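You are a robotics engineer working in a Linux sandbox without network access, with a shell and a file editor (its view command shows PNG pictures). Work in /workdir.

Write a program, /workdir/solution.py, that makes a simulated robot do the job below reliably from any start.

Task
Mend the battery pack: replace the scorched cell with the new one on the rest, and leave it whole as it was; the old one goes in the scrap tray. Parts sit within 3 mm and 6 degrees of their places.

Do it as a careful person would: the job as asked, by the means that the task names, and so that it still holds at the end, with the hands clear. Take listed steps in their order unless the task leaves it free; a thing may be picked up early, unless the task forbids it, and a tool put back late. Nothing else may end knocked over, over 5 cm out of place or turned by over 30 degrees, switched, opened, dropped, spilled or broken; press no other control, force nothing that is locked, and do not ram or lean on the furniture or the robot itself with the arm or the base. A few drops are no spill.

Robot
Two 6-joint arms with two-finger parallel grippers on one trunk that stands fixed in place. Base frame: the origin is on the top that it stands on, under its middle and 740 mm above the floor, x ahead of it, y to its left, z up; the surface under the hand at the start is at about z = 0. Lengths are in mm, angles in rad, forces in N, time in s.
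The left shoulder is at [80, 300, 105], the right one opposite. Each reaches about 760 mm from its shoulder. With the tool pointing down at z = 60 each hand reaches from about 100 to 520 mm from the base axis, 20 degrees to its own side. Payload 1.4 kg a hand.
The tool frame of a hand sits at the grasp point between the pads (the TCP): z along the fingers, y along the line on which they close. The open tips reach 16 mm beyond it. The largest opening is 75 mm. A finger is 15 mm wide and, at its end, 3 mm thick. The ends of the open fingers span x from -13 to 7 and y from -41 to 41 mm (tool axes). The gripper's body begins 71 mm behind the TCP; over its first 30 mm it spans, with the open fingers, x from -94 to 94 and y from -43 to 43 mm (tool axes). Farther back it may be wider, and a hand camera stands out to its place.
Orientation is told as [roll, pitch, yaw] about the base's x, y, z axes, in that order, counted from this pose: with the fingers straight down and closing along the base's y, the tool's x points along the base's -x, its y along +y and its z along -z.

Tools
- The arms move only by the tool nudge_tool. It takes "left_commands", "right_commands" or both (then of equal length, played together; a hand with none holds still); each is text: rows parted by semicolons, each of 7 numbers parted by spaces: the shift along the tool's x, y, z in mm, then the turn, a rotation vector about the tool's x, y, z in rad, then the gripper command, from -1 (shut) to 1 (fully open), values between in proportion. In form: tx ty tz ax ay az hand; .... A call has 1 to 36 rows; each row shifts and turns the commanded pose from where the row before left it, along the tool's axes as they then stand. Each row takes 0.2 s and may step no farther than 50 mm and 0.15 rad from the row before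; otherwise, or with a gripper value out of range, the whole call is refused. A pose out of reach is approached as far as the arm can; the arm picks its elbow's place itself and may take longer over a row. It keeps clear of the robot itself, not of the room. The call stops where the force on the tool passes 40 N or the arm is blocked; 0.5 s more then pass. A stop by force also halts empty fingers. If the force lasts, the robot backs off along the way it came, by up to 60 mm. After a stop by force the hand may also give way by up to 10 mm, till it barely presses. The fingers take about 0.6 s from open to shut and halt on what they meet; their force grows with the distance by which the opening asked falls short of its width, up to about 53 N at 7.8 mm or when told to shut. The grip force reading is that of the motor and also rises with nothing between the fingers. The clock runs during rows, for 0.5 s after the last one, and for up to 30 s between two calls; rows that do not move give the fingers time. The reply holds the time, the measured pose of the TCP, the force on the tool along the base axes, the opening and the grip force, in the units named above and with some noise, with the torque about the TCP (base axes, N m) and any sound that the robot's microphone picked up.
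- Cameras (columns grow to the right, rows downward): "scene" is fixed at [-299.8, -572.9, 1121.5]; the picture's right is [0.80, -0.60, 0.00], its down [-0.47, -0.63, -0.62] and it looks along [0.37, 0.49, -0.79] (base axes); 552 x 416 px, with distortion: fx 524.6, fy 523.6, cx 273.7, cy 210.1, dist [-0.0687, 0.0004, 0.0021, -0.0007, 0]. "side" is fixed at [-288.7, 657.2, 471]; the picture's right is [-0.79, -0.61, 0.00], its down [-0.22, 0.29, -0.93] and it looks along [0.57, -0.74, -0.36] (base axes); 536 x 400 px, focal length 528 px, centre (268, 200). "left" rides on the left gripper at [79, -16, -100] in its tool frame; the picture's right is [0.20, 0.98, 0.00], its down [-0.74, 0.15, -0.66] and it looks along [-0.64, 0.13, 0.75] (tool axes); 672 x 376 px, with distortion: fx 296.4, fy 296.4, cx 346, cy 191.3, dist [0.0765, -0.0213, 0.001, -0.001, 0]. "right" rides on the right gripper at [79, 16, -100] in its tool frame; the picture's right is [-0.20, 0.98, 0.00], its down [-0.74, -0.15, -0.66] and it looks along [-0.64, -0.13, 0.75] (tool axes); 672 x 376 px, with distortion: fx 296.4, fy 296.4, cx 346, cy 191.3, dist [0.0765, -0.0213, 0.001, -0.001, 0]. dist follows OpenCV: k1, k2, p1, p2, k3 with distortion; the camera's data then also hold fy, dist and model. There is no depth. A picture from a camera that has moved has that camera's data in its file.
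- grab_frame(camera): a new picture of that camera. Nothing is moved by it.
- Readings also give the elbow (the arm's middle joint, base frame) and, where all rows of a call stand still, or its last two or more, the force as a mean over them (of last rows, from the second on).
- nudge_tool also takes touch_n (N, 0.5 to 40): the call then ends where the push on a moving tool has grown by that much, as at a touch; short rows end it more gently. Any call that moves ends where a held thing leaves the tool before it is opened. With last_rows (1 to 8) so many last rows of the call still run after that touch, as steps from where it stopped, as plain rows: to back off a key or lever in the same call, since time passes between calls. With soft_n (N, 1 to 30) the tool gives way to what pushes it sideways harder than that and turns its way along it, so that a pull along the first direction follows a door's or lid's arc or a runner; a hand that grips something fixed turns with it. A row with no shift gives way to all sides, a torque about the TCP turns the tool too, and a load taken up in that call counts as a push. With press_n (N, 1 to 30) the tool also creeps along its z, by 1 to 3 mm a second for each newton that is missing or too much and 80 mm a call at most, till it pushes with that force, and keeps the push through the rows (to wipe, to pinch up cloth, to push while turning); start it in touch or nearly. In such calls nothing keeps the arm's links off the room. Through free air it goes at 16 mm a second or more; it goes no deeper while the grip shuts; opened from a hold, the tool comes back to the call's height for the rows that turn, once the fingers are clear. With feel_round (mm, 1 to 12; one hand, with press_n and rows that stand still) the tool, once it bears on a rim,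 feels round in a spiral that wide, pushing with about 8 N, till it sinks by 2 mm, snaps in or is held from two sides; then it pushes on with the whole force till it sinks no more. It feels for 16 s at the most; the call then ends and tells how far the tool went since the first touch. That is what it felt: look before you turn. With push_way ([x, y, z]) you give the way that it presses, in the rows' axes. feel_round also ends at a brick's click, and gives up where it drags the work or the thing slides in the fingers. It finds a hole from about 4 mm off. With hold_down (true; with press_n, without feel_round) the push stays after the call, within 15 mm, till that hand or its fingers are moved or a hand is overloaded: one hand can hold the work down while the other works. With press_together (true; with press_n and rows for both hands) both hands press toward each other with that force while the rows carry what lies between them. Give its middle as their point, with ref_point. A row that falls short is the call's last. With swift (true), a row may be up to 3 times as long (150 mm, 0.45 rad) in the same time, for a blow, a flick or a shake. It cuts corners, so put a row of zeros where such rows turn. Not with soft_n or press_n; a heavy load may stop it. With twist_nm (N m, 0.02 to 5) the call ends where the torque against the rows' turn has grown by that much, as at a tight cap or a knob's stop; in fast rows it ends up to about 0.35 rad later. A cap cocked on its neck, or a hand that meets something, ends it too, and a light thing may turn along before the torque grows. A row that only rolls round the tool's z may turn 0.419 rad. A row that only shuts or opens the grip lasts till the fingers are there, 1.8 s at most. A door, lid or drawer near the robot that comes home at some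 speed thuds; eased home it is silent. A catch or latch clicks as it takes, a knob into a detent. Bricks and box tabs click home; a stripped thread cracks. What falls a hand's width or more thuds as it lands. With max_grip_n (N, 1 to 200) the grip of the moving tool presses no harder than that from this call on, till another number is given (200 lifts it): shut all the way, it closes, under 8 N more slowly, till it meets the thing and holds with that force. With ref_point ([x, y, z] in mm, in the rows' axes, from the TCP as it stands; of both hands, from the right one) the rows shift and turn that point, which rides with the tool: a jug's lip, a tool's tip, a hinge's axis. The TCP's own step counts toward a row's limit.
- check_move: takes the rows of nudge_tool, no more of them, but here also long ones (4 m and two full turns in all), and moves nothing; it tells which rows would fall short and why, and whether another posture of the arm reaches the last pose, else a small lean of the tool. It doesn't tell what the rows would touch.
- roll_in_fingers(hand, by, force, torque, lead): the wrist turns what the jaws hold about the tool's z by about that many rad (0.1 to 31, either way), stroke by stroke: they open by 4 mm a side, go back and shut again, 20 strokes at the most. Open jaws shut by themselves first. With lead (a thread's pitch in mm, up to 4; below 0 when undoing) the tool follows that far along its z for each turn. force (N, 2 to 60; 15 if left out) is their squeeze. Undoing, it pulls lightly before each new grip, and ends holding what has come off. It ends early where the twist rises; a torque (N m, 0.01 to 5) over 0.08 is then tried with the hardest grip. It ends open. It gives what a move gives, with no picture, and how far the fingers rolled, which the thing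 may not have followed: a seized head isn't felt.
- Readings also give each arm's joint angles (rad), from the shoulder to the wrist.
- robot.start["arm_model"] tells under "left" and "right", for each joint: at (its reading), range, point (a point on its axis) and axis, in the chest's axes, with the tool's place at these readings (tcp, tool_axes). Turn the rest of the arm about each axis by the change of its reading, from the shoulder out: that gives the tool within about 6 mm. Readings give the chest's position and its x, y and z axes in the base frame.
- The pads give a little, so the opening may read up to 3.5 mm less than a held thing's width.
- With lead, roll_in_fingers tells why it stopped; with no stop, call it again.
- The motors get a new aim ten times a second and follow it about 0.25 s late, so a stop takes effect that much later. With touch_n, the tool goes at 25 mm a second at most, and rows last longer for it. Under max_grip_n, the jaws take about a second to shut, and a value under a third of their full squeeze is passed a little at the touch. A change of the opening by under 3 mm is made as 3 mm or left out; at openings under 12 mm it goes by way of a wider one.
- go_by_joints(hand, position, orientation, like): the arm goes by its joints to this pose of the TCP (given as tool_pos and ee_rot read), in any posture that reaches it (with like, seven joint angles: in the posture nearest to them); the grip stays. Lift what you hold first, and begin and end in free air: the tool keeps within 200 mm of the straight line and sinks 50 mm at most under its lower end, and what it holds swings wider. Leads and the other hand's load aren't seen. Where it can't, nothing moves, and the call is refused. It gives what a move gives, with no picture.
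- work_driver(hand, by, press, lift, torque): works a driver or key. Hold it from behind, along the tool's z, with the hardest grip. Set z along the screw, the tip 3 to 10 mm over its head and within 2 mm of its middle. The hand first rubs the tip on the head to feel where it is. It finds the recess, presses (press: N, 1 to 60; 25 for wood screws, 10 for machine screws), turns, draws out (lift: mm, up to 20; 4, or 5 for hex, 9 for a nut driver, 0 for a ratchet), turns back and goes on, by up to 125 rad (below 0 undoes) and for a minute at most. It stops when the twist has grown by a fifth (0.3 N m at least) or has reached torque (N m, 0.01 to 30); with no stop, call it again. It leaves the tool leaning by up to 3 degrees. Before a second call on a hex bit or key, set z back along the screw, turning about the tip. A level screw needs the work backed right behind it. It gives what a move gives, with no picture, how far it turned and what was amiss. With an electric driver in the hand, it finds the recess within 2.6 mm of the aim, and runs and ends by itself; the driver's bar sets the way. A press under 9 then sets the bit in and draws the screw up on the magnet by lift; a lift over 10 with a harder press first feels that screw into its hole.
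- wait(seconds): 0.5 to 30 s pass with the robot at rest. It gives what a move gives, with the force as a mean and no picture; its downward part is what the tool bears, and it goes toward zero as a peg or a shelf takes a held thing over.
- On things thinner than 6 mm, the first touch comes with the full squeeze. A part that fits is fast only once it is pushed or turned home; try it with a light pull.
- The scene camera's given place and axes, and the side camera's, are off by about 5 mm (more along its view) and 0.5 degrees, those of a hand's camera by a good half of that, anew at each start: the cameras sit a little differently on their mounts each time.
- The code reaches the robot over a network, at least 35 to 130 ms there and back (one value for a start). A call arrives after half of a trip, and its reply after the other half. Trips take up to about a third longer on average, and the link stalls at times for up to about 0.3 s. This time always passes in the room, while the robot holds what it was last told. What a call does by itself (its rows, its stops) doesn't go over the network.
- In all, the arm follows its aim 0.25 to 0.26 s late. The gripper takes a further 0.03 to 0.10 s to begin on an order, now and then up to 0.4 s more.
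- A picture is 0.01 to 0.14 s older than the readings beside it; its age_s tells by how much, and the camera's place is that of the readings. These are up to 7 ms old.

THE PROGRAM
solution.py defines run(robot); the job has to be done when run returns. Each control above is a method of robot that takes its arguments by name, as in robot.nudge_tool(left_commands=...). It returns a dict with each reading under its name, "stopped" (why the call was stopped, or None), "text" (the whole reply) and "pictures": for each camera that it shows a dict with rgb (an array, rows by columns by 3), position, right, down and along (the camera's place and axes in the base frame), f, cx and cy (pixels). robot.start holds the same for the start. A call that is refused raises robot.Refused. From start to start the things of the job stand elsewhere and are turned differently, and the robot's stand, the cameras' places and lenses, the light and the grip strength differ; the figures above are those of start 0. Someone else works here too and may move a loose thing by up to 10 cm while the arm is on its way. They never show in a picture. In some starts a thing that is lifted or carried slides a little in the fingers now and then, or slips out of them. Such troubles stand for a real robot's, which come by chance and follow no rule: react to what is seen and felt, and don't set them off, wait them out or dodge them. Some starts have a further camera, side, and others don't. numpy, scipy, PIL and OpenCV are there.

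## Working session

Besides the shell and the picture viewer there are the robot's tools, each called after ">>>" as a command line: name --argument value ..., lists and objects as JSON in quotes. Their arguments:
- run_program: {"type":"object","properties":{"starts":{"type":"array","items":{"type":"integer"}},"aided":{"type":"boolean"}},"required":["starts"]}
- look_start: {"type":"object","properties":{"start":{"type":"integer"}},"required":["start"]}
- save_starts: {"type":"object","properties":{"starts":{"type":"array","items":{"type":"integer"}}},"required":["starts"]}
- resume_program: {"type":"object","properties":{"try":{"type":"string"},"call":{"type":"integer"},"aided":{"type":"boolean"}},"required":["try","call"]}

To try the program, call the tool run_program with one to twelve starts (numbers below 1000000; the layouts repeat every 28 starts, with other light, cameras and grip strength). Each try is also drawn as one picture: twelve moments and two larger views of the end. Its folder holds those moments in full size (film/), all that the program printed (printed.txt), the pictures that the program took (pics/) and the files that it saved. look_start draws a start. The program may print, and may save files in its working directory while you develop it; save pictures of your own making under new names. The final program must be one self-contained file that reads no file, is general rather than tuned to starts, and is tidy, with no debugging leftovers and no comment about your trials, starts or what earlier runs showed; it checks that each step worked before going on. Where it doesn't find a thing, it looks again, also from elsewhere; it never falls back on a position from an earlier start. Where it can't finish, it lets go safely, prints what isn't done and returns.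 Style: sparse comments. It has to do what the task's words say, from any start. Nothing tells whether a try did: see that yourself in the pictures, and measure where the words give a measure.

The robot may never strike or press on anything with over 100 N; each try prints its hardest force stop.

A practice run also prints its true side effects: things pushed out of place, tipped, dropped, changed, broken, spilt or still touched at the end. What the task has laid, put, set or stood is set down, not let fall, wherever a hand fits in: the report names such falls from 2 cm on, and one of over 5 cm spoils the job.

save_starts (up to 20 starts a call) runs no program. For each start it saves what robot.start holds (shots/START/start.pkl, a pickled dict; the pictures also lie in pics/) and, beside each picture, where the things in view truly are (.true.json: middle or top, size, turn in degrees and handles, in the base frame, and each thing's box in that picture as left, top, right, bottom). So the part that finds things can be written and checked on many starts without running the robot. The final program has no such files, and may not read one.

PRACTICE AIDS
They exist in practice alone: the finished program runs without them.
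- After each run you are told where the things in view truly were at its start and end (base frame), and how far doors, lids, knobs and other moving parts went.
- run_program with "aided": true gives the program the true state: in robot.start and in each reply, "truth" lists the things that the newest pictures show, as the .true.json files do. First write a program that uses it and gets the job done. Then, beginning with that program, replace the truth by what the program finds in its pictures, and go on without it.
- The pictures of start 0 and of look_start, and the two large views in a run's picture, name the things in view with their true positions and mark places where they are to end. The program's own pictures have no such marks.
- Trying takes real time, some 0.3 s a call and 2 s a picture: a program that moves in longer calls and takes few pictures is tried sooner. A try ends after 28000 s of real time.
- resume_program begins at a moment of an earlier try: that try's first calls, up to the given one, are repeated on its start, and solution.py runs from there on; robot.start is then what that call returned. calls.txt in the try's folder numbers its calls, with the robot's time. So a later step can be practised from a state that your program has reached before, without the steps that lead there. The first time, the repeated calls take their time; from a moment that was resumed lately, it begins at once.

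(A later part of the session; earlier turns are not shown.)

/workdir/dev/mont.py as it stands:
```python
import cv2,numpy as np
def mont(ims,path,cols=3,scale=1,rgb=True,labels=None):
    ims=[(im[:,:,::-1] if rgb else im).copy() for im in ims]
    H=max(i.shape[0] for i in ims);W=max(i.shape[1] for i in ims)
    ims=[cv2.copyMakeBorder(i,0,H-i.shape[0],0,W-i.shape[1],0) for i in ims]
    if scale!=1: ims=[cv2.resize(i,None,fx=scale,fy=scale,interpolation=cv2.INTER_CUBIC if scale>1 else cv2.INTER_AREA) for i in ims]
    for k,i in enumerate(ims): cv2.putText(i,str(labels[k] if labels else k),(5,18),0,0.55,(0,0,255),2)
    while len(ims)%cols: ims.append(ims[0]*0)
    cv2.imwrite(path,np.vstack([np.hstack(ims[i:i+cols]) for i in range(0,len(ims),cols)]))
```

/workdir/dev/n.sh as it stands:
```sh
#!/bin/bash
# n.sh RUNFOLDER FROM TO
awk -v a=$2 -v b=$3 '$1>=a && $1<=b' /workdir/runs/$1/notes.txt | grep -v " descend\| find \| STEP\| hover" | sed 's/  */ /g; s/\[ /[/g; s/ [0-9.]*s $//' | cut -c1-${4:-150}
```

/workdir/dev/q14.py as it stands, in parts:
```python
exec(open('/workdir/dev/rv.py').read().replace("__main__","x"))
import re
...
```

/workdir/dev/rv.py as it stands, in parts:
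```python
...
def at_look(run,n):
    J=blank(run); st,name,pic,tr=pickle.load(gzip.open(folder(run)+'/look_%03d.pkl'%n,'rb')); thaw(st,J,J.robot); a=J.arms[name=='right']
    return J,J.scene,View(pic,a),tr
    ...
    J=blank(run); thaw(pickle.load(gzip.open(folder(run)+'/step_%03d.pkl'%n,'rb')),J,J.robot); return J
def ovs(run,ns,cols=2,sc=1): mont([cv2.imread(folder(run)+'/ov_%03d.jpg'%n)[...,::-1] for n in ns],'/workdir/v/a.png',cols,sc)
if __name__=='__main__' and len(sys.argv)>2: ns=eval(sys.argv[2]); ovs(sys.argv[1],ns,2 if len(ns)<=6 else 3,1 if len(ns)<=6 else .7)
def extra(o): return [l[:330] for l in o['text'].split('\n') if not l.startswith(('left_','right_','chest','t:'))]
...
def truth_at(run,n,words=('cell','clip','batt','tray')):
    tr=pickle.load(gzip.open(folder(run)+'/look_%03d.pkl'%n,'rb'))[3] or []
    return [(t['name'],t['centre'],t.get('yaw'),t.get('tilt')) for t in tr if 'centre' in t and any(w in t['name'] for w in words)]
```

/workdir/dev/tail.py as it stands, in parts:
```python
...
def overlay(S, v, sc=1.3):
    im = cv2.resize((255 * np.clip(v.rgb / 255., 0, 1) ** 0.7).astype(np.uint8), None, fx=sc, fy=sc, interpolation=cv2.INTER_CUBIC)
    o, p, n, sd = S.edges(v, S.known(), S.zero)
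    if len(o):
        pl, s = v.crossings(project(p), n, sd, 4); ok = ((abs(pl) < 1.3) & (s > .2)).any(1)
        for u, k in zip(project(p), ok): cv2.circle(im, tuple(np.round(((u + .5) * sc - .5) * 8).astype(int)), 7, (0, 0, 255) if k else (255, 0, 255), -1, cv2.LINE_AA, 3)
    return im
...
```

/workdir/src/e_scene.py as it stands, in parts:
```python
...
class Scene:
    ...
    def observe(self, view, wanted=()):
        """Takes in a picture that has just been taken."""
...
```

>>> run_program --starts '[6041,6025,6039,6023,6027,6033,6034,6029,6028,6036,6045,6022]' --aided true

```text
start 6041: the program ran to its end; ended at 994 s after 553 calls; force stops 0; side effects: none; picture: runs/067_start6041/film.png
truly, at the start (base frame, mm): battery shell middle [376.0, 57.0, 8.0], turned 174.0 degrees; cell middle [653.0, -138.0, 9.0], turned -141.0 degrees; battery lid middle [377.0, 64.0, 15.0], turned 174.0 degrees; lid clip middle [480.0, 52.0, 15.0], turned 174.0 degrees; lid clip middle [274.0, 75.0, 15.0], turned 174.0 degrees; scrap tray top [350.0, -98.0, 4.0], turned 155.0 degrees; leaflet middle [558.0, -295.0, 133.0], turned 179.0 degrees; scrap tray middle [350.0, -98.0, 14.0], turned 155.0 degrees
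truly, at the end (base frame, mm): battery shell middle [379.0, 60.0, 8.0], turned 174.0 degrees; cell middle [345.0, 69.0, 12.0], turned 174.0 degrees; battery lid middle [380.0, 66.0, 15.0], turned 174.0 degrees; lid clip middle [483.0, 56.0, 15.0], turned 174.0 degrees; lid clip middle [276.0, 77.0, 15.0], turned 175.0 degrees; scorched cell middle [352.0, -100.0, 13.0], turned 65.0 degrees; scrap tray top [350.0, -98.0, 4.0], turned 155.0 degrees
Could not put in the new cell this time: the new cell is not home.
Could not press the new cell home this time: the new cell is not home.
Could not press the new cell home this time: the new cell is not home.
Could not put on a clip this time: a clip did not snap home.
Could not put on a clip this time: a clip did not snap home.
Could not put on a clip this time: a clip did not snap home.
The pack is mended.

start 6025: the program ran to its end; ended at 669 s after 344 calls; force stops 0; side effects: none; picture: runs/067_start6025/film.png
truly, at the start (base frame, mm): battery shell middle [377.0, 227.0, 8.0], turned -178.0 degrees; cell middle [561.0, 416.0, 9.0], turned -73.0 degrees; battery lid middle [377.0, 233.0, 15.0], turned -178.0 degrees; lid clip middle [481.0, 236.0, 15.0], turned -178.0 degrees; lid clip middle [273.0, 230.0, 15.0], turned -178.0 degrees; scrap tray top [218.0, 37.0, 4.0], turned -98.0 degrees; rest middle [516.0, 346.0, 7.0], turned -135.0 degrees; leaflet middle [509.0, 11.0, 133.0], turned -133.0 degrees; scrap tray middle [218.0, 37.0, 14.0], turned -98.0 degrees; orange keycap middle [674.0, 559.0, 12.0], turned -135.0 degrees; red keycap middle [633.0, 600.0, 12.0], turned -135.0 degrees
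truly, at the end (base frame, mm): battery shell middle [378.0, 226.0, 8.0], turned -178.0 degrees; cell middle [343.0, 231.0, 12.0], turned -178.0 degrees; battery lid middle [378.0, 232.0, 15.0], turned -178.0 degrees; lid clip middle [482.0, 235.0, 15.0], turned -179.0 degrees; lid clip middle [274.0, 230.0, 15.0], turned -179.0 degrees; scorched cell middle [217.0, 37.0, 13.0], turned 51.0 degrees; scrap tray top [218.0, 37.0, 4.0], turned -98.0 degrees
Could not put in the new cell this time: the new cell has moved.
Could not put in the new cell this time: the fingers did not get round the new cell.
The pack is mended.

start 6039: the program ran to its end; ended at 564 s after 282 calls; force stops 0; side effects: none; picture: runs/067_start6039/film.png
truly, at the start (base frame, mm): battery shell middle [307.0, 163.0, 8.0], turned -79.0 degrees; cell middle [358.0, 389.0, 9.0], turned 51.0 degrees; battery lid middle [300.0, 162.0, 15.0], turned -79.0 degrees; lid clip middle [282.0, 264.0, 15.0], turned -79.0 degrees; lid clip middle [319.0, 59.0, 15.0], turned -79.0 degrees; scrap tray top [172.0, 12.0, 4.0], turned -155.0 degrees; rest middle [516.0, 346.0, 7.0], turned -135.0 degrees; scrap tray middle [172.0, 12.0, 14.0], turned -155.0 degrees; leaflet middle [545.0, 10.0, 133.0], turned -134.0 degrees; orange keycap middle [674.0, 559.0, 12.0], turned -135.0 degrees; red keycap middle [633.0, 600.0, 12.0], turned -135.0 degrees
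truly, at the end (base frame, mm): battery shell middle [304.0, 164.0, 8.0], turned -80.0 degrees; cell middle [304.0, 129.0, 12.0], turned -80.0 degrees; battery lid middle [298.0, 163.0, 15.0], turned -80.0 degrees; lid clip middle [279.0, 266.0, 15.0], turned -79.0 degrees; lid clip middle [317.0, 61.0, 15.0], turned -80.0 degrees; scorched cell middle [173.0, 11.0, 13.0], turned -94.0 degrees; scrap tray top [172.0, 12.0, 4.0], turned -155.0 degrees
The pack is mended.

start 6023: the program ran to its end; ended at 660 s after 338 calls; force stops 0; side effects: none; picture: runs/067_start6023/film.png
truly, at the start (base frame, mm): battery shell middle [251.0, -122.0, 8.0], turned -3.0 degrees; cell middle [179.0, 66.0, 9.0], turned -69.0 degrees; battery lid middle [250.0, -128.0, 15.0], turned -3.0 degrees; lid clip middle [146.0, -122.0, 15.0], turned -3.0 degrees; lid clip middle [354.0, -134.0, 15.0], turned -3.0 degrees; scrap tray top [494.0, -271.0, 4.0], turned -65.0 degrees; scrap tray middle [494.0, -271.0, 14.0], turned -65.0 degrees; leaflet middle [483.0, 53.0, 133.0], turned -44.0 degrees; rest middle [78.0, 92.0, 7.0], turned -45.0 degrees
truly, at the end (base frame, mm): battery shell middle [250.0, -123.0, 8.0], turned -4.0 degrees; cell middle [146.0, -123.0, 12.0], turned -4.0 degrees; cell middle [215.0, -127.0, 12.0], turned -3.0 degrees; cell middle [283.0, -131.0, 12.0], turned -4.0 degrees; cell middle [353.0, -136.0, 12.0], turned -4.0 degrees; battery lid middle [250.0, -130.0, 15.0], turned -4.0 degrees; lid clip middle [145.0, -123.0, 15.0], turned -4.0 degrees; lid clip middle [353.0, -136.0, 15.0], turned -3.0 degrees; scorched cell middle [493.0, -270.0, 13.0], turned 86.0 degrees; scrap tray top [494.0, -271.0, 4.0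], turned -65.0 degrees
The pack is mended.

start 6027: the program ran to its end; ended at 672 s after 341 calls; force stops 1, the hardest at 40 N; side effects: none; picture: runs/067_start6027/film.png
truly, at the start (base frame, mm): battery shell middle [374.0, 198.0, 8.0], turned -173.0 degrees; cell middle [617.0, 374.0, 9.0], turned -77.0 degrees; battery lid middle [374.0, 204.0, 15.0], turned -173.0 degrees; lid clip middle [477.0, 216.0, 15.0], turned -173.0 degrees; lid clip middle [270.0, 192.0, 15.0], turned -173.0 degrees; scrap tray top [152.0, 39.0, 4.0], turned 167.0 degrees; rest middle [516.0, 346.0, 7.0], turned -135.0 degrees; leaflet middle [533.0, -3.0, 133.0], turned -138.0 degrees; scrap tray middle [152.0, 39.0, 14.0], turned 167.0 degrees; orange keycap middle [674.0, 559.0, 12.0], turned -135.0 degrees; red keycap middle [633.0, 600.0, 12.0], turned -135.0 degrees
truly, at the end (base frame, mm): battery shell middle [374.0, 199.0, 8.0], turned -174.0 degrees; cell middle [338.0, 201.0, 12.0], turned -174.0 degrees; battery lid middle [373.0, 205.0, 15.0], turned -174.0 degrees; lid clip middle [476.0, 216.0, 15.0], turned -174.0 degrees; lid clip middle [270.0, 194.0, 15.0], turned -174.0 degrees; scorched cell middle [155.0, 35.0, 13.0], turned -43.0 degrees; scrap tray top [152.0, 39.0, 4.0], turned 167.0 degrees
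Could not take out the scorched cell this time: the scorched cell did not come out cleanly.
Could not put on the lid this time: the lid did not go on.
The pack is mended.

start 6033: the program ran to its end; ended at 612 s after 306 calls; force stops 0; side effects: none; picture: runs/067_start6033/film.png
truly, at the start (base frame, mm): battery shell middle [373.0, 203.0, 8.0], turned -170.0 degrees; cell middle [440.0, 405.0, 9.0], turned -48.0 degrees; battery lid middle [372.0, 209.0, 15.0], turned -170.0 degrees; lid clip middle [475.0, 227.0, 15.0], turned -170.0 degrees; lid clip middle [270.0, 192.0, 15.0], turned -170.0 degrees; scrap tray top [152.0, 71.0, 4.0], turned -87.0 degrees; rest middle [516.0, 346.0, 7.0], turned -135.0 degrees; leaflet middle [520.0, 2.0, 133.0], turned -140.0 degrees; scrap tray middle [152.0, 71.0, 14.0], turned -87.0 degrees
truly, at the end (base frame, mm): battery shell middle [372.0, 202.0, 8.0], turned -170.0 degrees; cell middle [338.0, 203.0, 12.0], turned -170.0 degrees; battery lid middle [371.0, 209.0, 15.0], turned -170.0 degrees; lid clip middle [474.0, 227.0, 15.0], turned -170.0 degrees; lid clip middle [269.0, 191.0, 15.0], turned -170.0 degrees; scorched cell middle [150.0, 71.0, 13.0], turned 154.0 degrees; scrap tray top [152.0, 71.0, 4.0], turned -87.0 degrees
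Could not lay the scorched cell in the tray this time: the right hand lost its load.
Could not put in the new cell this time: the pack is not where it was.
The pack is mended.

start 6034: the program ran to its end; ended at 623 s after 313 calls; force stops 0; side effects: none; picture: runs/067_start6034/film.png
truly, at the start (base frame, mm): battery shell middle [280.0, -103.0, 8.0], turned -13.0 degrees; cell middle [150.0, 136.0, 9.0], turned 162.0 degrees; battery lid middle [278.0, -110.0, 15.0], turned -13.0 degrees; lid clip middle [177.0, -86.0, 15.0], turned -13.0 degrees; lid clip middle [380.0, -133.0, 15.0], turned -13.0 degrees; scrap tray top [473.0, -271.0, 4.0], turned -24.0 degrees; scrap tray middle [473.0, -271.0, 14.0], turned -24.0 degrees; leaflet middle [457.0, 54.0, 133.0], turned -42.0 degrees; rest middle [78.0, 92.0, 7.0], turned -45.0 degrees
truly, at the end (base frame, mm): battery shell middle [279.0, -103.0, 8.0], turned -13.0 degrees; cell middle [312.0, -117.0, 12.0], turned -13.0 degrees; battery lid middle [278.0, -109.0, 15.0], turned -13.0 degrees; lid clip middle [177.0, -85.0, 15.0], turned -13.0 degrees; lid clip middle [379.0, -133.0, 15.0], turned -13.0 degrees; scorched cell middle [475.0, -270.0, 13.0], turned 96.0 degrees; scrap tray top [473.0, -271.0, 4.0], turned -24.0 degrees
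Could not lay the scorched cell in the tray this time: the scorched cell is not where it was.
The pack is mended.

start 6029: the program ran to its end; ended at 608 s after 311 calls; force stops 0; side effects: none; picture: runs/067_start6029/film.png
truly, at the start (base frame, mm): battery shell middle [358.0, -49.0, 8.0], turned -47.0 degrees; cell middle [166.0, -139.0, 9.0], turned -74.0 degrees; battery lid middle [353.0, -54.0, 15.0], turned -47.0 degrees; lid clip middle [283.0, 23.0, 15.0], turned -47.0 degrees; lid clip middle [424.0, -130.0, 15.0], turned -47.0 degrees; scrap tray top [278.0, -229.0, 4.0], turned -83.0 degrees; scrap tray middle [278.0, -229.0, 14.0], turned -83.0 degrees; leaflet middle [499.0, 37.0, 133.0], turned -46.0 degrees; rest middle [78.0, 92.0, 7.0], turned -45.0 degrees; switch plate middle [-92.0, 375.0, 16.0], turned -45.0 degrees
truly, at the end (base frame, mm): battery shell middle [357.0, -50.0, 8.0], turned -47.0 degrees; cell middle [376.0, -79.0, 12.0], turned -47.0 degrees; battery lid middle [352.0, -54.0, 15.0], turned -47.0 degrees; lid clip middle [281.0, 22.0, 15.0], turned -48.0 degrees; lid clip middle [423.0, -130.0, 15.0], turned -47.0 degrees; scorched cell middle [283.0, -233.0, 13.0], turned 128.0 degrees; scrap tray top [278.0, -229.0, 4.0], turned -83.0 degrees; scrap tray middle [278.0, -229.0, 14.0], turned -83.0 degrees
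The pack is mended.

start 6028: the program ran to its end; ended at 582 s after 291 calls; force stops 0; side effects: none; picture: runs/067_start6028/film.png
truly, at the start (base frame, mm): battery shell middle [467.0, 37.0, 8.0], turned -89.0 degrees; cell middle [435.0, 239.0, 9.0], turned 60.0 degrees; battery lid middle [460.0, 37.0, 15.0], turned -89.0 degrees; lid clip middle [459.0, 141.0, 15.0], turned -89.0 degrees; lid clip middle [462.0, -67.0, 15.0], turned -89.0 degrees; scrap tray top [357.0, -220.0, 4.0], turned 33.0 degrees; scrap tray middle [357.0, -220.0, 14.0], turned 33.0 degrees; rest middle [370.0, 160.0, 7.0], turned -90.0 degrees; orange keycap middle [331.0, 422.0, 12.0], turned -90.0 degrees; red keycap middle [273.0, 422.0, 12.0], turned -90.0 degrees; thumb nut middle [390.0, 480.0, 12.0], turned 0.0 degrees; switch plate middle [450.0, 480.0, 16.0], turned -90.0 degrees; keycap board middle [365.0, 480.0, 7.0], turned -90.0 degrees; purple keycap middle [331.0, 480.0, 12.0], turned -90.0 degrees; blue keycap middle [273.0, 480.0, 12.0], turned -90.0 degrees; green keycap middle [331.0, 538.0, 12.0], turned -90.0 degrees
truly, at the end (base frame, mm): battery shell middle [464.0, 35.0, 8.0], turned -90.0 degrees; cell middle [458.0, 1.0, 12.0], turned -90.0 degrees; battery lid middle [458.0, 35.0, 15.0], turned -90.0 degrees; lid clip middle [457.0, 139.0, 15.0], turned -90.0 degrees; lid clip middle [458.0, -69.0, 15.0], turned -89.0 degrees; scorched cell middle [359.0, -221.0, 13.0], turned -177.0 degrees; scrap tray top [357.0, -220.0, 4.0], turned 33.0 degrees; scrap tray middle [357.0, -220.0, 14.0], turned 33.0 degrees
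The pack is mended.

start 6036: the program ran to its end; ended at 621 s after 313 calls; force stops 0; side effects: none; picture: runs/067_start6036/film.png
truly, at the start (base frame, mm): battery shell middle [430.0, -180.0, 8.0], turned -113.0 degrees; cell middle [296.0, -38.0, 9.0], turned 8.0 degrees; battery lid middle [424.0, -178.0, 15.0], turned -113.0 degrees; lid clip middle [466.0, -82.0, 15.0], turned -113.0 degrees; lid clip middle [383.0, -273.0, 15.0], turned -113.0 degrees; scrap tray top [211.0, -339.0, 4.0], turned 111.0 degrees; orange keycap middle [331.0, 322.0, 12.0], turned -90.0 degrees; thumb nut middle [390.0, 380.0, 12.0], turned 0.0 degrees; switch plate middle [450.0, 380.0, 16.0], turned -90.0 degrees; keycap board middle [365.0, 380.0, 7.0], turned -90.0 degrees; purple keycap middle [331.0, 380.0, 12.0], turned -90.0 degrees; red keycap middle [273.0, 322.0, 12.0], turned -90.0 degrees; blue keycap middle [273.0, 380.0, 12.0], turned -90.0 degrees; green keycap middle [331.0, 438.0, 12.0], turned -90.0 degrees; scrap tray middle [211.0, -339.0, 14.0], turned 111.0 degrees; leaflet middle [636.0, -181.0, 133.0], turned -92.0 degrees
truly, at the end (base frame, mm): battery shell middle [430.0, -180.0, 8.0], turned -113.0 degrees; cell middle [410.0, -208.0, 12.0], turned -114.0 degrees; battery lid middle [424.0, -176.0, 15.0], turned -114.0 degrees; lid clip middle [465.0, -82.0, 15.0], turned -114.0 degrees; lid clip middle [382.0, -272.0, 15.0], turned -113.0 degrees; scorched cell middle [210.0, -337.0, 13.0], turned 111.0 degrees; red keycap middle [273.0, 322.0, 12.0], turned -90.0 degrees; blue keycap middle [273.0, 380.0, 12.0], turned -90.0 degrees; orange keycap middle [331.0, 322.0, 12.0], turned -90.0 degrees;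 scrap tray middle [211.0, -339.0, 14.0], turned 111.0 degrees; purple keycap middle [331.0, 380.0, 12.0], turned -90.0 degrees
Could not take out the scorched cell this time: the right hand lost its load.
The pack is mended.

start 6045: the program ran to its end; ended at 659 s after 353 calls; force stops 0; side effects: none; picture: runs/067_start6045/film.png
truly, at the start (base frame, mm): battery shell middle [199.0, -76.0, 8.0], turned -52.0 degrees; cell middle [288.0, 212.0, 9.0], turned 111.0 degrees; battery lid middle [194.0, -80.0, 15.0], turned -52.0 degrees; lid clip middle [130.0, 2.0, 15.0], turned -52.0 degrees; lid clip middle [259.0, -161.0, 15.0], turned -52.0 degrees; scrap tray top [397.0, -297.0, 4.0], turned -80.0 degrees; scrap tray middle [397.0, -297.0, 14.0], turned -80.0 degrees; rest middle [370.0, 160.0, 7.0], turned -90.0 degrees; orange keycap middle [331.0, 422.0, 12.0], turned -90.0 degrees; red keycap middle [273.0, 422.0, 12.0], turned -90.0 degrees; thumb nut middle [390.0, 480.0, 12.0], turned 0.0 degrees; switch plate middle [450.0, 480.0, 16.0], turned -90.0 degrees; keycap board middle [365.0, 480.0, 7.0], turned -90.0 degrees; purple keycap middle [331.0, 480.0, 12.0], turned -90.0 degrees; blue keycap middle [273.0, 480.0, 12.0], turned -90.0 degrees; green keycap middle [331.0, 538.0, 12.0], turned -90.0 degrees
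truly, at the end (base frame, mm): battery shell middle [197.0, -77.0, 8.0], turned -52.0 degrees; cell middle [171.0, -54.0, 12.0], turned -52.0 degrees; cell middle [213.0, -108.0, 12.0], turned -52.0 degrees; cell middle [256.0, -163.0, 12.0], turned -52.0 degrees; battery lid middle [192.0, -82.0, 15.0], turned -52.0 degrees; lid clip middle [128.0, 0.0, 15.0], turned -51.0 degrees; lid clip middle [256.0, -163.0, 15.0], turned -52.0 degrees; scorched cell middle [395.0, -296.0, 13.0], turned -109.0 degrees; scrap tray top [396.0, -296.0, 4.0], turned -80.0 degrees; red keycap middle [273.0, 422.0, 12.0], turned -90.0 degrees
Could not put on a clip this time: a clip did not snap home.
The pack is mended.

start 6022: the program ran to its end; ended at 611 s after 302 calls; force stops 0; side effects: none; picture: runs/067_start6022/film.png
truly, at the start (base frame, mm): battery shell middle [368.0, -134.0, 8.0], turned -58.0 degrees; cell middle [323.0, 219.0, 9.0], turned 2.0 degrees; battery lid middle [362.0, -137.0, 15.0], turned -58.0 degrees; lid clip middle [308.0, -48.0, 15.0], turned -58.0 degrees; lid clip middle [417.0, -226.0, 15.0], turned -58.0 degrees; scrap tray top [391.0, -379.0, 4.0], turned -93.0 degrees; scrap tray middle [391.0, -379.0, 14.0], turned -93.0 degrees; switch plate middle [400.0, 430.0, 16.0], turned -90.0 degrees; thumb nut middle [340.0, 430.0, 12.0], turned 0.0 degrees; keycap board middle [315.0, 430.0, 7.0], turned -90.0 degrees; rest middle [320.0, 110.0, 7.0], turned -90.0 degrees; leaflet middle [592.0, -139.0, 133.0], turned -89.0 degrees; keypad case middle [300.0, 670.0, 15.0], turned -90.0 degrees; leaflet middle [584.0, 670.0, 133.0], turned -90.0 degrees
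truly, at the end (base frame, mm): battery shell middle [367.0, -132.0, 8.0], turned -58.0 degrees; cell middle [379.0, -164.0, 12.0], turned -58.0 degrees; battery lid middle [362.0, -136.0, 15.0], turned -58.0 degrees; lid clip middle [307.0, -47.0, 15.0], turned -58.0 degrees; lid clip middle [417.0, -224.0, 15.0], turned -58.0 degrees; scorched cell middle [392.0, -382.0, 13.0], turned -124.0 degrees; scrap tray top [388.0, -378.0, 4.0], turned -95.0 degrees
Could not put the pack back this time: the right hand lost its load.
The pack is mended.
```

```bash
cd /workdir; grep -n "STEP\|SETBACK" runs/067_start6041/notes.txt | sed 's/  */ /g' | tail -24; python3 - <<'E'
import glob,re,numpy as np
for f in sorted(glob.glob('/workdir/runs/067*/notes.txt')):
    L=open(f).read().split('\n'); out=[]
    for i,l in enumerate(L):
        if re.search(r'lower \w+ clip',l):
            zs=[];snap=False
            for m in L[i+1:i+22]:
                if 'lower' in m or 'STEP' in m or 'SETBACK' in m: break
                if 'misfit' in m: v=np.array(m.split('[')[1].strip(' ]').split(),float); zs.append('%.1f'%v[[2,5]].mean())
                snap|='snap' in m
            out.append('/'.join(zs)+'*'*snap)
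    print(f[-19:-10],' '.join(out))
E
```

```text
145:150 354.2 STEP lay the scorched cell in the tray
154:158 373.7 STEP put in the new cell
202:213 465.3 SETBACK the new cell is not home
205:213 465.3 STEP press the new cell home
219:230 489.9 SETBACK the new cell is not home
222:230 489.9 STEP press the new cell home
234:243 517.0 SETBACK the new cell is not home
237:243 517.0 STEP press the new cell home
259:263 551.5 STEP put in the new cell
279:287 593.3 STEP put on the lid
302:314 634.3 STEP put on a clip
345:355 692.5 SETBACK a clip did not snap home
348:356 694.2 STEP put on a clip
380:389 733.0 SETBACK a clip did not snap home
383:390 734.8 STEP put on a clip
423:433 785.0 SETBACK a clip did not snap home
426:434 786.7 STEP put on a clip
427:434 786.7 STEP put the clip aside
435:442 798.5 STEP put on the lid
459:472 856.5 STEP put on a clip
491:501 895.3 STEP put on a clip
522:531 945.2 STEP put the pack back
539:549 982.7 STEP check the tray
544:552 990.6 STEP None
start6022 15.2/4.0* 10.3/3.2*
start6023 12.3/1.9 13.8/3.0* 17.4/1.8*
start6025 10.8/3.2 11.8/4.0* 11.7/3.6*
start6027 14.2/4.8 21.1/21.1 17.1/3.2* 15.5/3.7*
start6028 14.1/4.3* 13.1/4.0*
start6029 13.5/4.9* 17.6/4.6*
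start6033 15.2/4.8* 12.8/3.8*
start6034 13.3/3.5* 14.1/2.5*
start6036 12.1/4.2 15.7/3.8* 14.1/2.3*
start6039 14.4/4.8* 11.1/2.0*
start6041 20.2/20.2 20.6/20.6 20.1/20.1 20.2/20.2 19.4/19.4 19.4/19.4 20.6/20.6 20.9/20.9 19.9/19.9 19.9/19.9 16.9/5.4 19.8/19.8 15.6/5.5* 14.9/2.8*
start6045 15.4/3.3* 20.5/20.5 21.6/21.6 21.6/21.6 20.1/20.1 16.4/4.2*
```

```bash
cd /workdir; dev/n.sh 067_start6041 300 392 165 | grep -v "withdraw\|recover" | head -90
```

```text
306 623.0 settle True [0.2 0. -0.2] [-0. -0.1 0. ]
307 624.8 press_in left lid T(0,2,16|0,t0) 8
309 627.5 push l -8 [194.6 -49.1 33.2] F [-0. -1. 9.] other z 427.8 [-0. 0. 1.]
310 628.9 push l -3 [194.6 -49.4 33.5] F [-1. -0. 4.] other z 427.8 [0. -0. 2.]
311 628.9 look l lid OK [-0.2 -0.1 -0.2] [0.1 0.2 -0.1] lid 0.73; pack+conn 0.70; scra 1.00; scor 0.67 0.2s lid(-6,0,-0|-1)
311 628.9 misfit [1.1 0.3 1.4 1.1 -0.5 2.2]
311 628.9 release left pack T(0,0,16|0,t0) .
313 632.3 grip l 47 47.2
314 634.3 pick clip pack .
314 634.3 close_on left clip T(-1,0,10|180,t8) 62.9
317 645.2 look l clip OK [0.8 0.5 -0.7] [-0. -0.2 -0.4] scra 0.98; clip 0.94 0.2s cli(-1,-3,-0|-2)
319 647.5 look l clip OK [-0. 0.3 -0.2] [-0. -0. -0.1] scra 0.61; clip 0.91 0.2s cli(-1,-3,-0|-2)
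319 647.5 settle True [-0.1 1.1 -0.2] [0.3 0.1 -0.1]
320 649.6 settle True [-0.4 0.9 -0.7] [0.3 0.1 0.2]
321 651.2 grip l 0 39.9
324 656.0 look l pack OK [1.8 2.1 1.1] [0.3 -0.3 0.2] clip 0.93; lid 0.92; scra 1.00; scor 0.65 0.2s lid(-5,0,-1|-1) cli(-4,-0,0|-1)
326 657.9 look l pack OK [-0.3 -0.1 -0. ] [-0.1 0.1 0.1] clip 0.87; lid 0.86; scra 1.00; scor 0.70 0.1s lid(-5,-0,-1|-1) cli(-4,-1,-0|-2)
326 657.9 settle True [0.1 0.1 0.1] [-0.3 -0.1 -0.2]
326 657.9 lower left clip T(-104,0,15|0,t0) 22 7
329 661.5 settle True [-0.1 -0. 0.1] [0.3 -0.2 0.1]
331 664.7 misfit [0.2 -0.7 20.2 0.2 -0.7 20.3]
331 664.7 misfit [0.2 -0.7 20.2 0.2 -0.7 20.3]
333 666.0 look l pack OK [0.2 -0.2 0.1] [-0.1 0. 0.1] clip 0.86; lid 0.72; scra 1.00; scor 0.74 0.2s lid(-5,-0,-1|-1) cli(-4,-1,-1|-1)
333 666.0 settle True [-0.2 -0.2 -2.8] [0.2 -0.2 0.1]
333 666.0 lower left clip T(-104,0,15|0,t0) 22 7
335 668.7 settle True [-0.1 -0.2 -0.2] [0.3 -0.4 -0.1]
337 671.9 misfit [-0.5 -1.4 20.6 -0.5 -1.3 20.6]
337 671.9 misfit [-0.5 -1.4 20.6 -0.5 -1.3 20.6]
339 673.3 look l pack OK [-0.2 0.1 0.2] [0. 0.1 0.1] clip 0.83; lid 0.77; scra 1.00; scor 0.70 0.2s lid(-5,-0,-1|-1) cli(-4,-1,-1|-2)
339 673.3 settle True [-0.2 -0.6 -2.6] [0.4 -0.1 0.1]
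339 673.3 lower left clip T(-102,1,15|0,t0) 22 7
345 680.0 settle True [-0.2 0. -0.6] [0.2 -0.1 -0.2]
347 683.2 misfit [1.1 -0.6 20.1 1.1 -0.6 20.1]
347 683.2 misfit [1.1 -0.6 20.1 1.1 -0.6 20.1]
349 684.6 look l pack OK [-0.3 0.4 0.2] [0. 0.1 0.1] clip 0.84; lid 0.82; scra 1.00; scor 0.71 0.2s lid(-5,-0,-1|-1) cli(-5,-1,-1|-2)
349 684.6 settle True [-0.9 -0.8 -1.7] [-0.3 -0.2 0. ]
349 684.6 lower left clip T(-106,-1,15|0,t0) 22 7
353 689.3 settle True [0. 0. 0.5] [-0.3 0.1 -0.1]
355 692.5 misfit [-2.4 -2.8 20.3 -2.4 -2.7 20.2]
355 692.5 misfit [-2.4 -2.8 20.3 -2.4 -2.7 20.2]
355 692.5 SETBACK a clip did not snap home
358 695.9 look l pack OK [0.7 -0.9 -0.6] [-0.2 -0. -0.1] clip 1.00; lid 1.00; scra 0.89; scor 0.70 0.3s lid(-5,-1,-1|-1) cli(-4,-1,-1|-2)
360 698.2 look l pack OK [-0.6 0.4 -0. ] [0.1 0.1 0.1] clip 1.00; pack+lid 0.92; scra 0.93; scor 0.72 0.2s lid(-5,-1,-1|-1) cli(-4,-2,-2|-1)
360 698.2 settle True [-0.4 1.1 0.7] [0.1 0.3 0. ]
360 698.2 lower left clip T(-104,0,15|0,t0) 22 7
364 703.0 settle True [0.1 -0.2 -0.2] [-0.1 0. -0.1]
366 706.2 misfit [0.5 -0.3 19.4 0.5 -0.3 19.3]
366 706.2 misfit [0.5 -0.3 19.4 0.5 -0.3 19.3]
368 707.6 look l pack OK [0. -0. 0.4] [0. 0. -0.] clip 0.76; lid 0.86; scra 1.00; scor 0.66 0.2s lid(-5,-1,-1|-1) cli(-5,-2,-1|-2)
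368 707.6 settle True [-0. -1.1 -2. ] [-0.2 -0. 0. ]
368 707.6 lower left clip T(-104,0,15|0,t0) 22 7
373 713.3 settle True [0.2 0. 0.4] [-0.6 0.1 -0.4]
375 716.5 misfit [-2.4 -0.7 19.5 -2.4 -0.6 19.4]
375 716.5 misfit [-2.4 -0.7 19.5 -2.4 -0.6 19.4]
377 717.8 look l pack OK [0.2 -0.4 0. ] [-0.1 0. -0. ] clip 0.80; lid 0.88; scra 0.86; scor 0.62 0.3s lid(-5,-1,-1|-1) cli(-4,-2,-1|-1)
377 717.8 settle True [1.7 -0.7 -0.5] [-0.3 -0.1 -0.2]
377 717.8 lower left clip T(-102,1,15|0,t0) 22 7
379 720.6 settle True [0.2 0.1 -0.5] [0.2 -0.3 0.2]
381 723.8 misfit [1.1 -0.4 20.6 1.1 -0.5 20.6]
381 723.8 misfit [1.1 -0.4 20.6 1.1 -0.5 20.6]
383 725.2 look l pack OK [0. 0.1 0. ] [0. 0. 0.] clip 0.71; lid 0.89; scra 1.00; scor 0.73 0.2s lid(-5,-1,-1|-1) cli(-4,-2,-0|-1)
383 725.2 settle True [0.7 -0.3 -1.5] [-0.2 0. 0.3]
383 725.2 lower left clip T(-106,-1,15|0,t0) 22 7
387 729.9 settle True [-0.1 -0.1 -0.1] [-0.2 -0.1 -0. ]
389 733.0 misfit [-2.1 -2.3 20.9 -2.1 -2.4 20.8]
389 733.0 misfit [-2.1 -2.3 20.9 -2.1 -2.4 20.8]
389 733.0 SETBACK a clip did not snap home
392 736.2 look l pack OK [0. -0.2 -0.1] [-0. -0. -0.] clip 0.96; lid 0.94; scra 1.00; scor 0.70 0.3s lid(-5,-1,-1|-1) cli(-5,-1,-1|-1)
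```

```bash
cd /workdir; python3 - <<'E'
import glob,re,numpy as np,collections
cnt=collections.Counter(); seqs=[]
for f in sorted(glob.glob('/workdir/runs/0[3-6]*/notes.txt')):
    if f.split('/')[3][:3] in ('064','065','067') or f.split('/')[3][:3]<'037': continue
    L=open(f).read().split('\n'); out='';lid=None
    for i,l in enumerate(L):
        if re.search(r'release \w+ pack T\(0,0,16',l):
            m=[x for x in L[i-3:i] if 'misfit' in x]
            if m: v=np.array(m[-1].split('[')[1].strip(' ]').split(),float); lid=v[[2,5]].mean()
        if re.search(r'lower \w+ clip',l):
            zs=[];snap=False
            for m in L[i+1:i+22]:
                if 'lower' in m or 'STEP' in m or 'SETBACK' in m: break
                if 'misfit' in m: v=np.array(m.split('[')[1].strip(' ]').split(),float); zs.append(v[[2,5]].mean())
                snap|='snap' in m
            out+='* ' if snap else 'n' if zs and zs[0]<13 else 'b'
    if out: seqs.append((f.split('/')[3],lid,out)); cnt.update(out.split())
print(cnt.most_common())
for r,lid,o in seqs:
    if len(o)>6: print(r,lid,o)
a=[(lid,o.split()[0]) for r,lid,o in seqs if lid is not None]
for lo,hi in ((-9,0),(0,1),(1,2),(2,9)): print(lo,hi,collections.Counter(o for l,o in a if lo<=l<hi).most_common())
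E
```

```text
[('*', 94), ('b*', 9), ('n*', 3), ('bbb*', 2), ('bbbb*', 2), ('bbbnn*', 1), ('nnb*', 1), ('bbn*', 1), ('nn*', 1), ('nbbbbb*', 1), ('bbbbnb*', 1), ('nbbnbbbb*', 1), ('nb', 1)]
039_start1012 1.4 bbbnn* 
041_start2019 2.2 * bbb* 
041_start2026 -0.55 * nnb* 
053_start3011 3.0 * bbn* 
054_start3021 -0.9 bbb* b* 
056_start3031 2.0 nbbbbb* * 
059_start4011 -0.2 bbbb* * 
059_start4081 -0.75 bbbbnb* nbbnbbbb* 
063_start5015 2.8 * bbbb* 
-9 0 [('*', 33), ('nn*', 1), ('bbb*', 1), ('bbbb*', 1), ('bbbbnb*', 1), ('b*', 1)]
0 1 [('*', 6)]
1 2 [('*', 2), ('bbbnn*', 1), ('n*', 1)]
2 9 [('*', 8), ('n*', 2), ('nbbbbb*', 1), ('nb', 1)]
```

```bash
cd /workdir; python3 - <<'E'
exec(open('/workdir/dev/rv.py').read().replace("__main__","x"))
run='067_start6041'
ims=[]
for n in (326,333,360,368):
    J,S,v,tr=at_look(run,n); S.observe(v,[S.shell])
    o=overlay(S,v,4); ims.append(o[4*90:4*280,4*210:4*440])
    print(n,truth_at(run,n,('lid','shell')))
mont(ims,'/workdir/v/a.png',2,.9)
E
```

```text
326 [('battery shell', [197.0, -44.0, 8.0], 45.0, 0), ('battery lid', [201.0, -49.0, 17.0], 45.0, 5), ('lid clip', [264.0, -206.0, 13.0], 90.0, 0), ('lid clip', [275.0, 25.0, 46.0], 46.0, 1)]
333 [('battery shell', [197.0, -44.0, 8.0], 45.0, 0), ('battery lid', [201.0, -49.0, 17.0], 45.0, 5), ('lid clip', [264.0, -206.0, 13.0], 90.0, 0), ('lid clip', [274.0, 24.0, 43.0], 45.0, 0)]
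360 [('battery shell', [197.0, -44.0, 8.0], 45.0, 0), ('battery lid', [201.0, -49.0, 17.0], 45.0, 5), ('lid clip', [264.0, -206.0, 13.0], 90.0, 0), ('lid clip', [274.0, 26.0, 48.0], 46.0, 1)]
368 [('battery shell', [197.0, -44.0, 8.0], 45.0, 0), ('battery lid', [201.0, -49.0, 17.0], 45.0, 5), ('lid clip', [264.0, -206.0, 13.0], 90.0, 0), ('lid clip', [275.0, 24.0, 45.0], 46.0, 1)]
```

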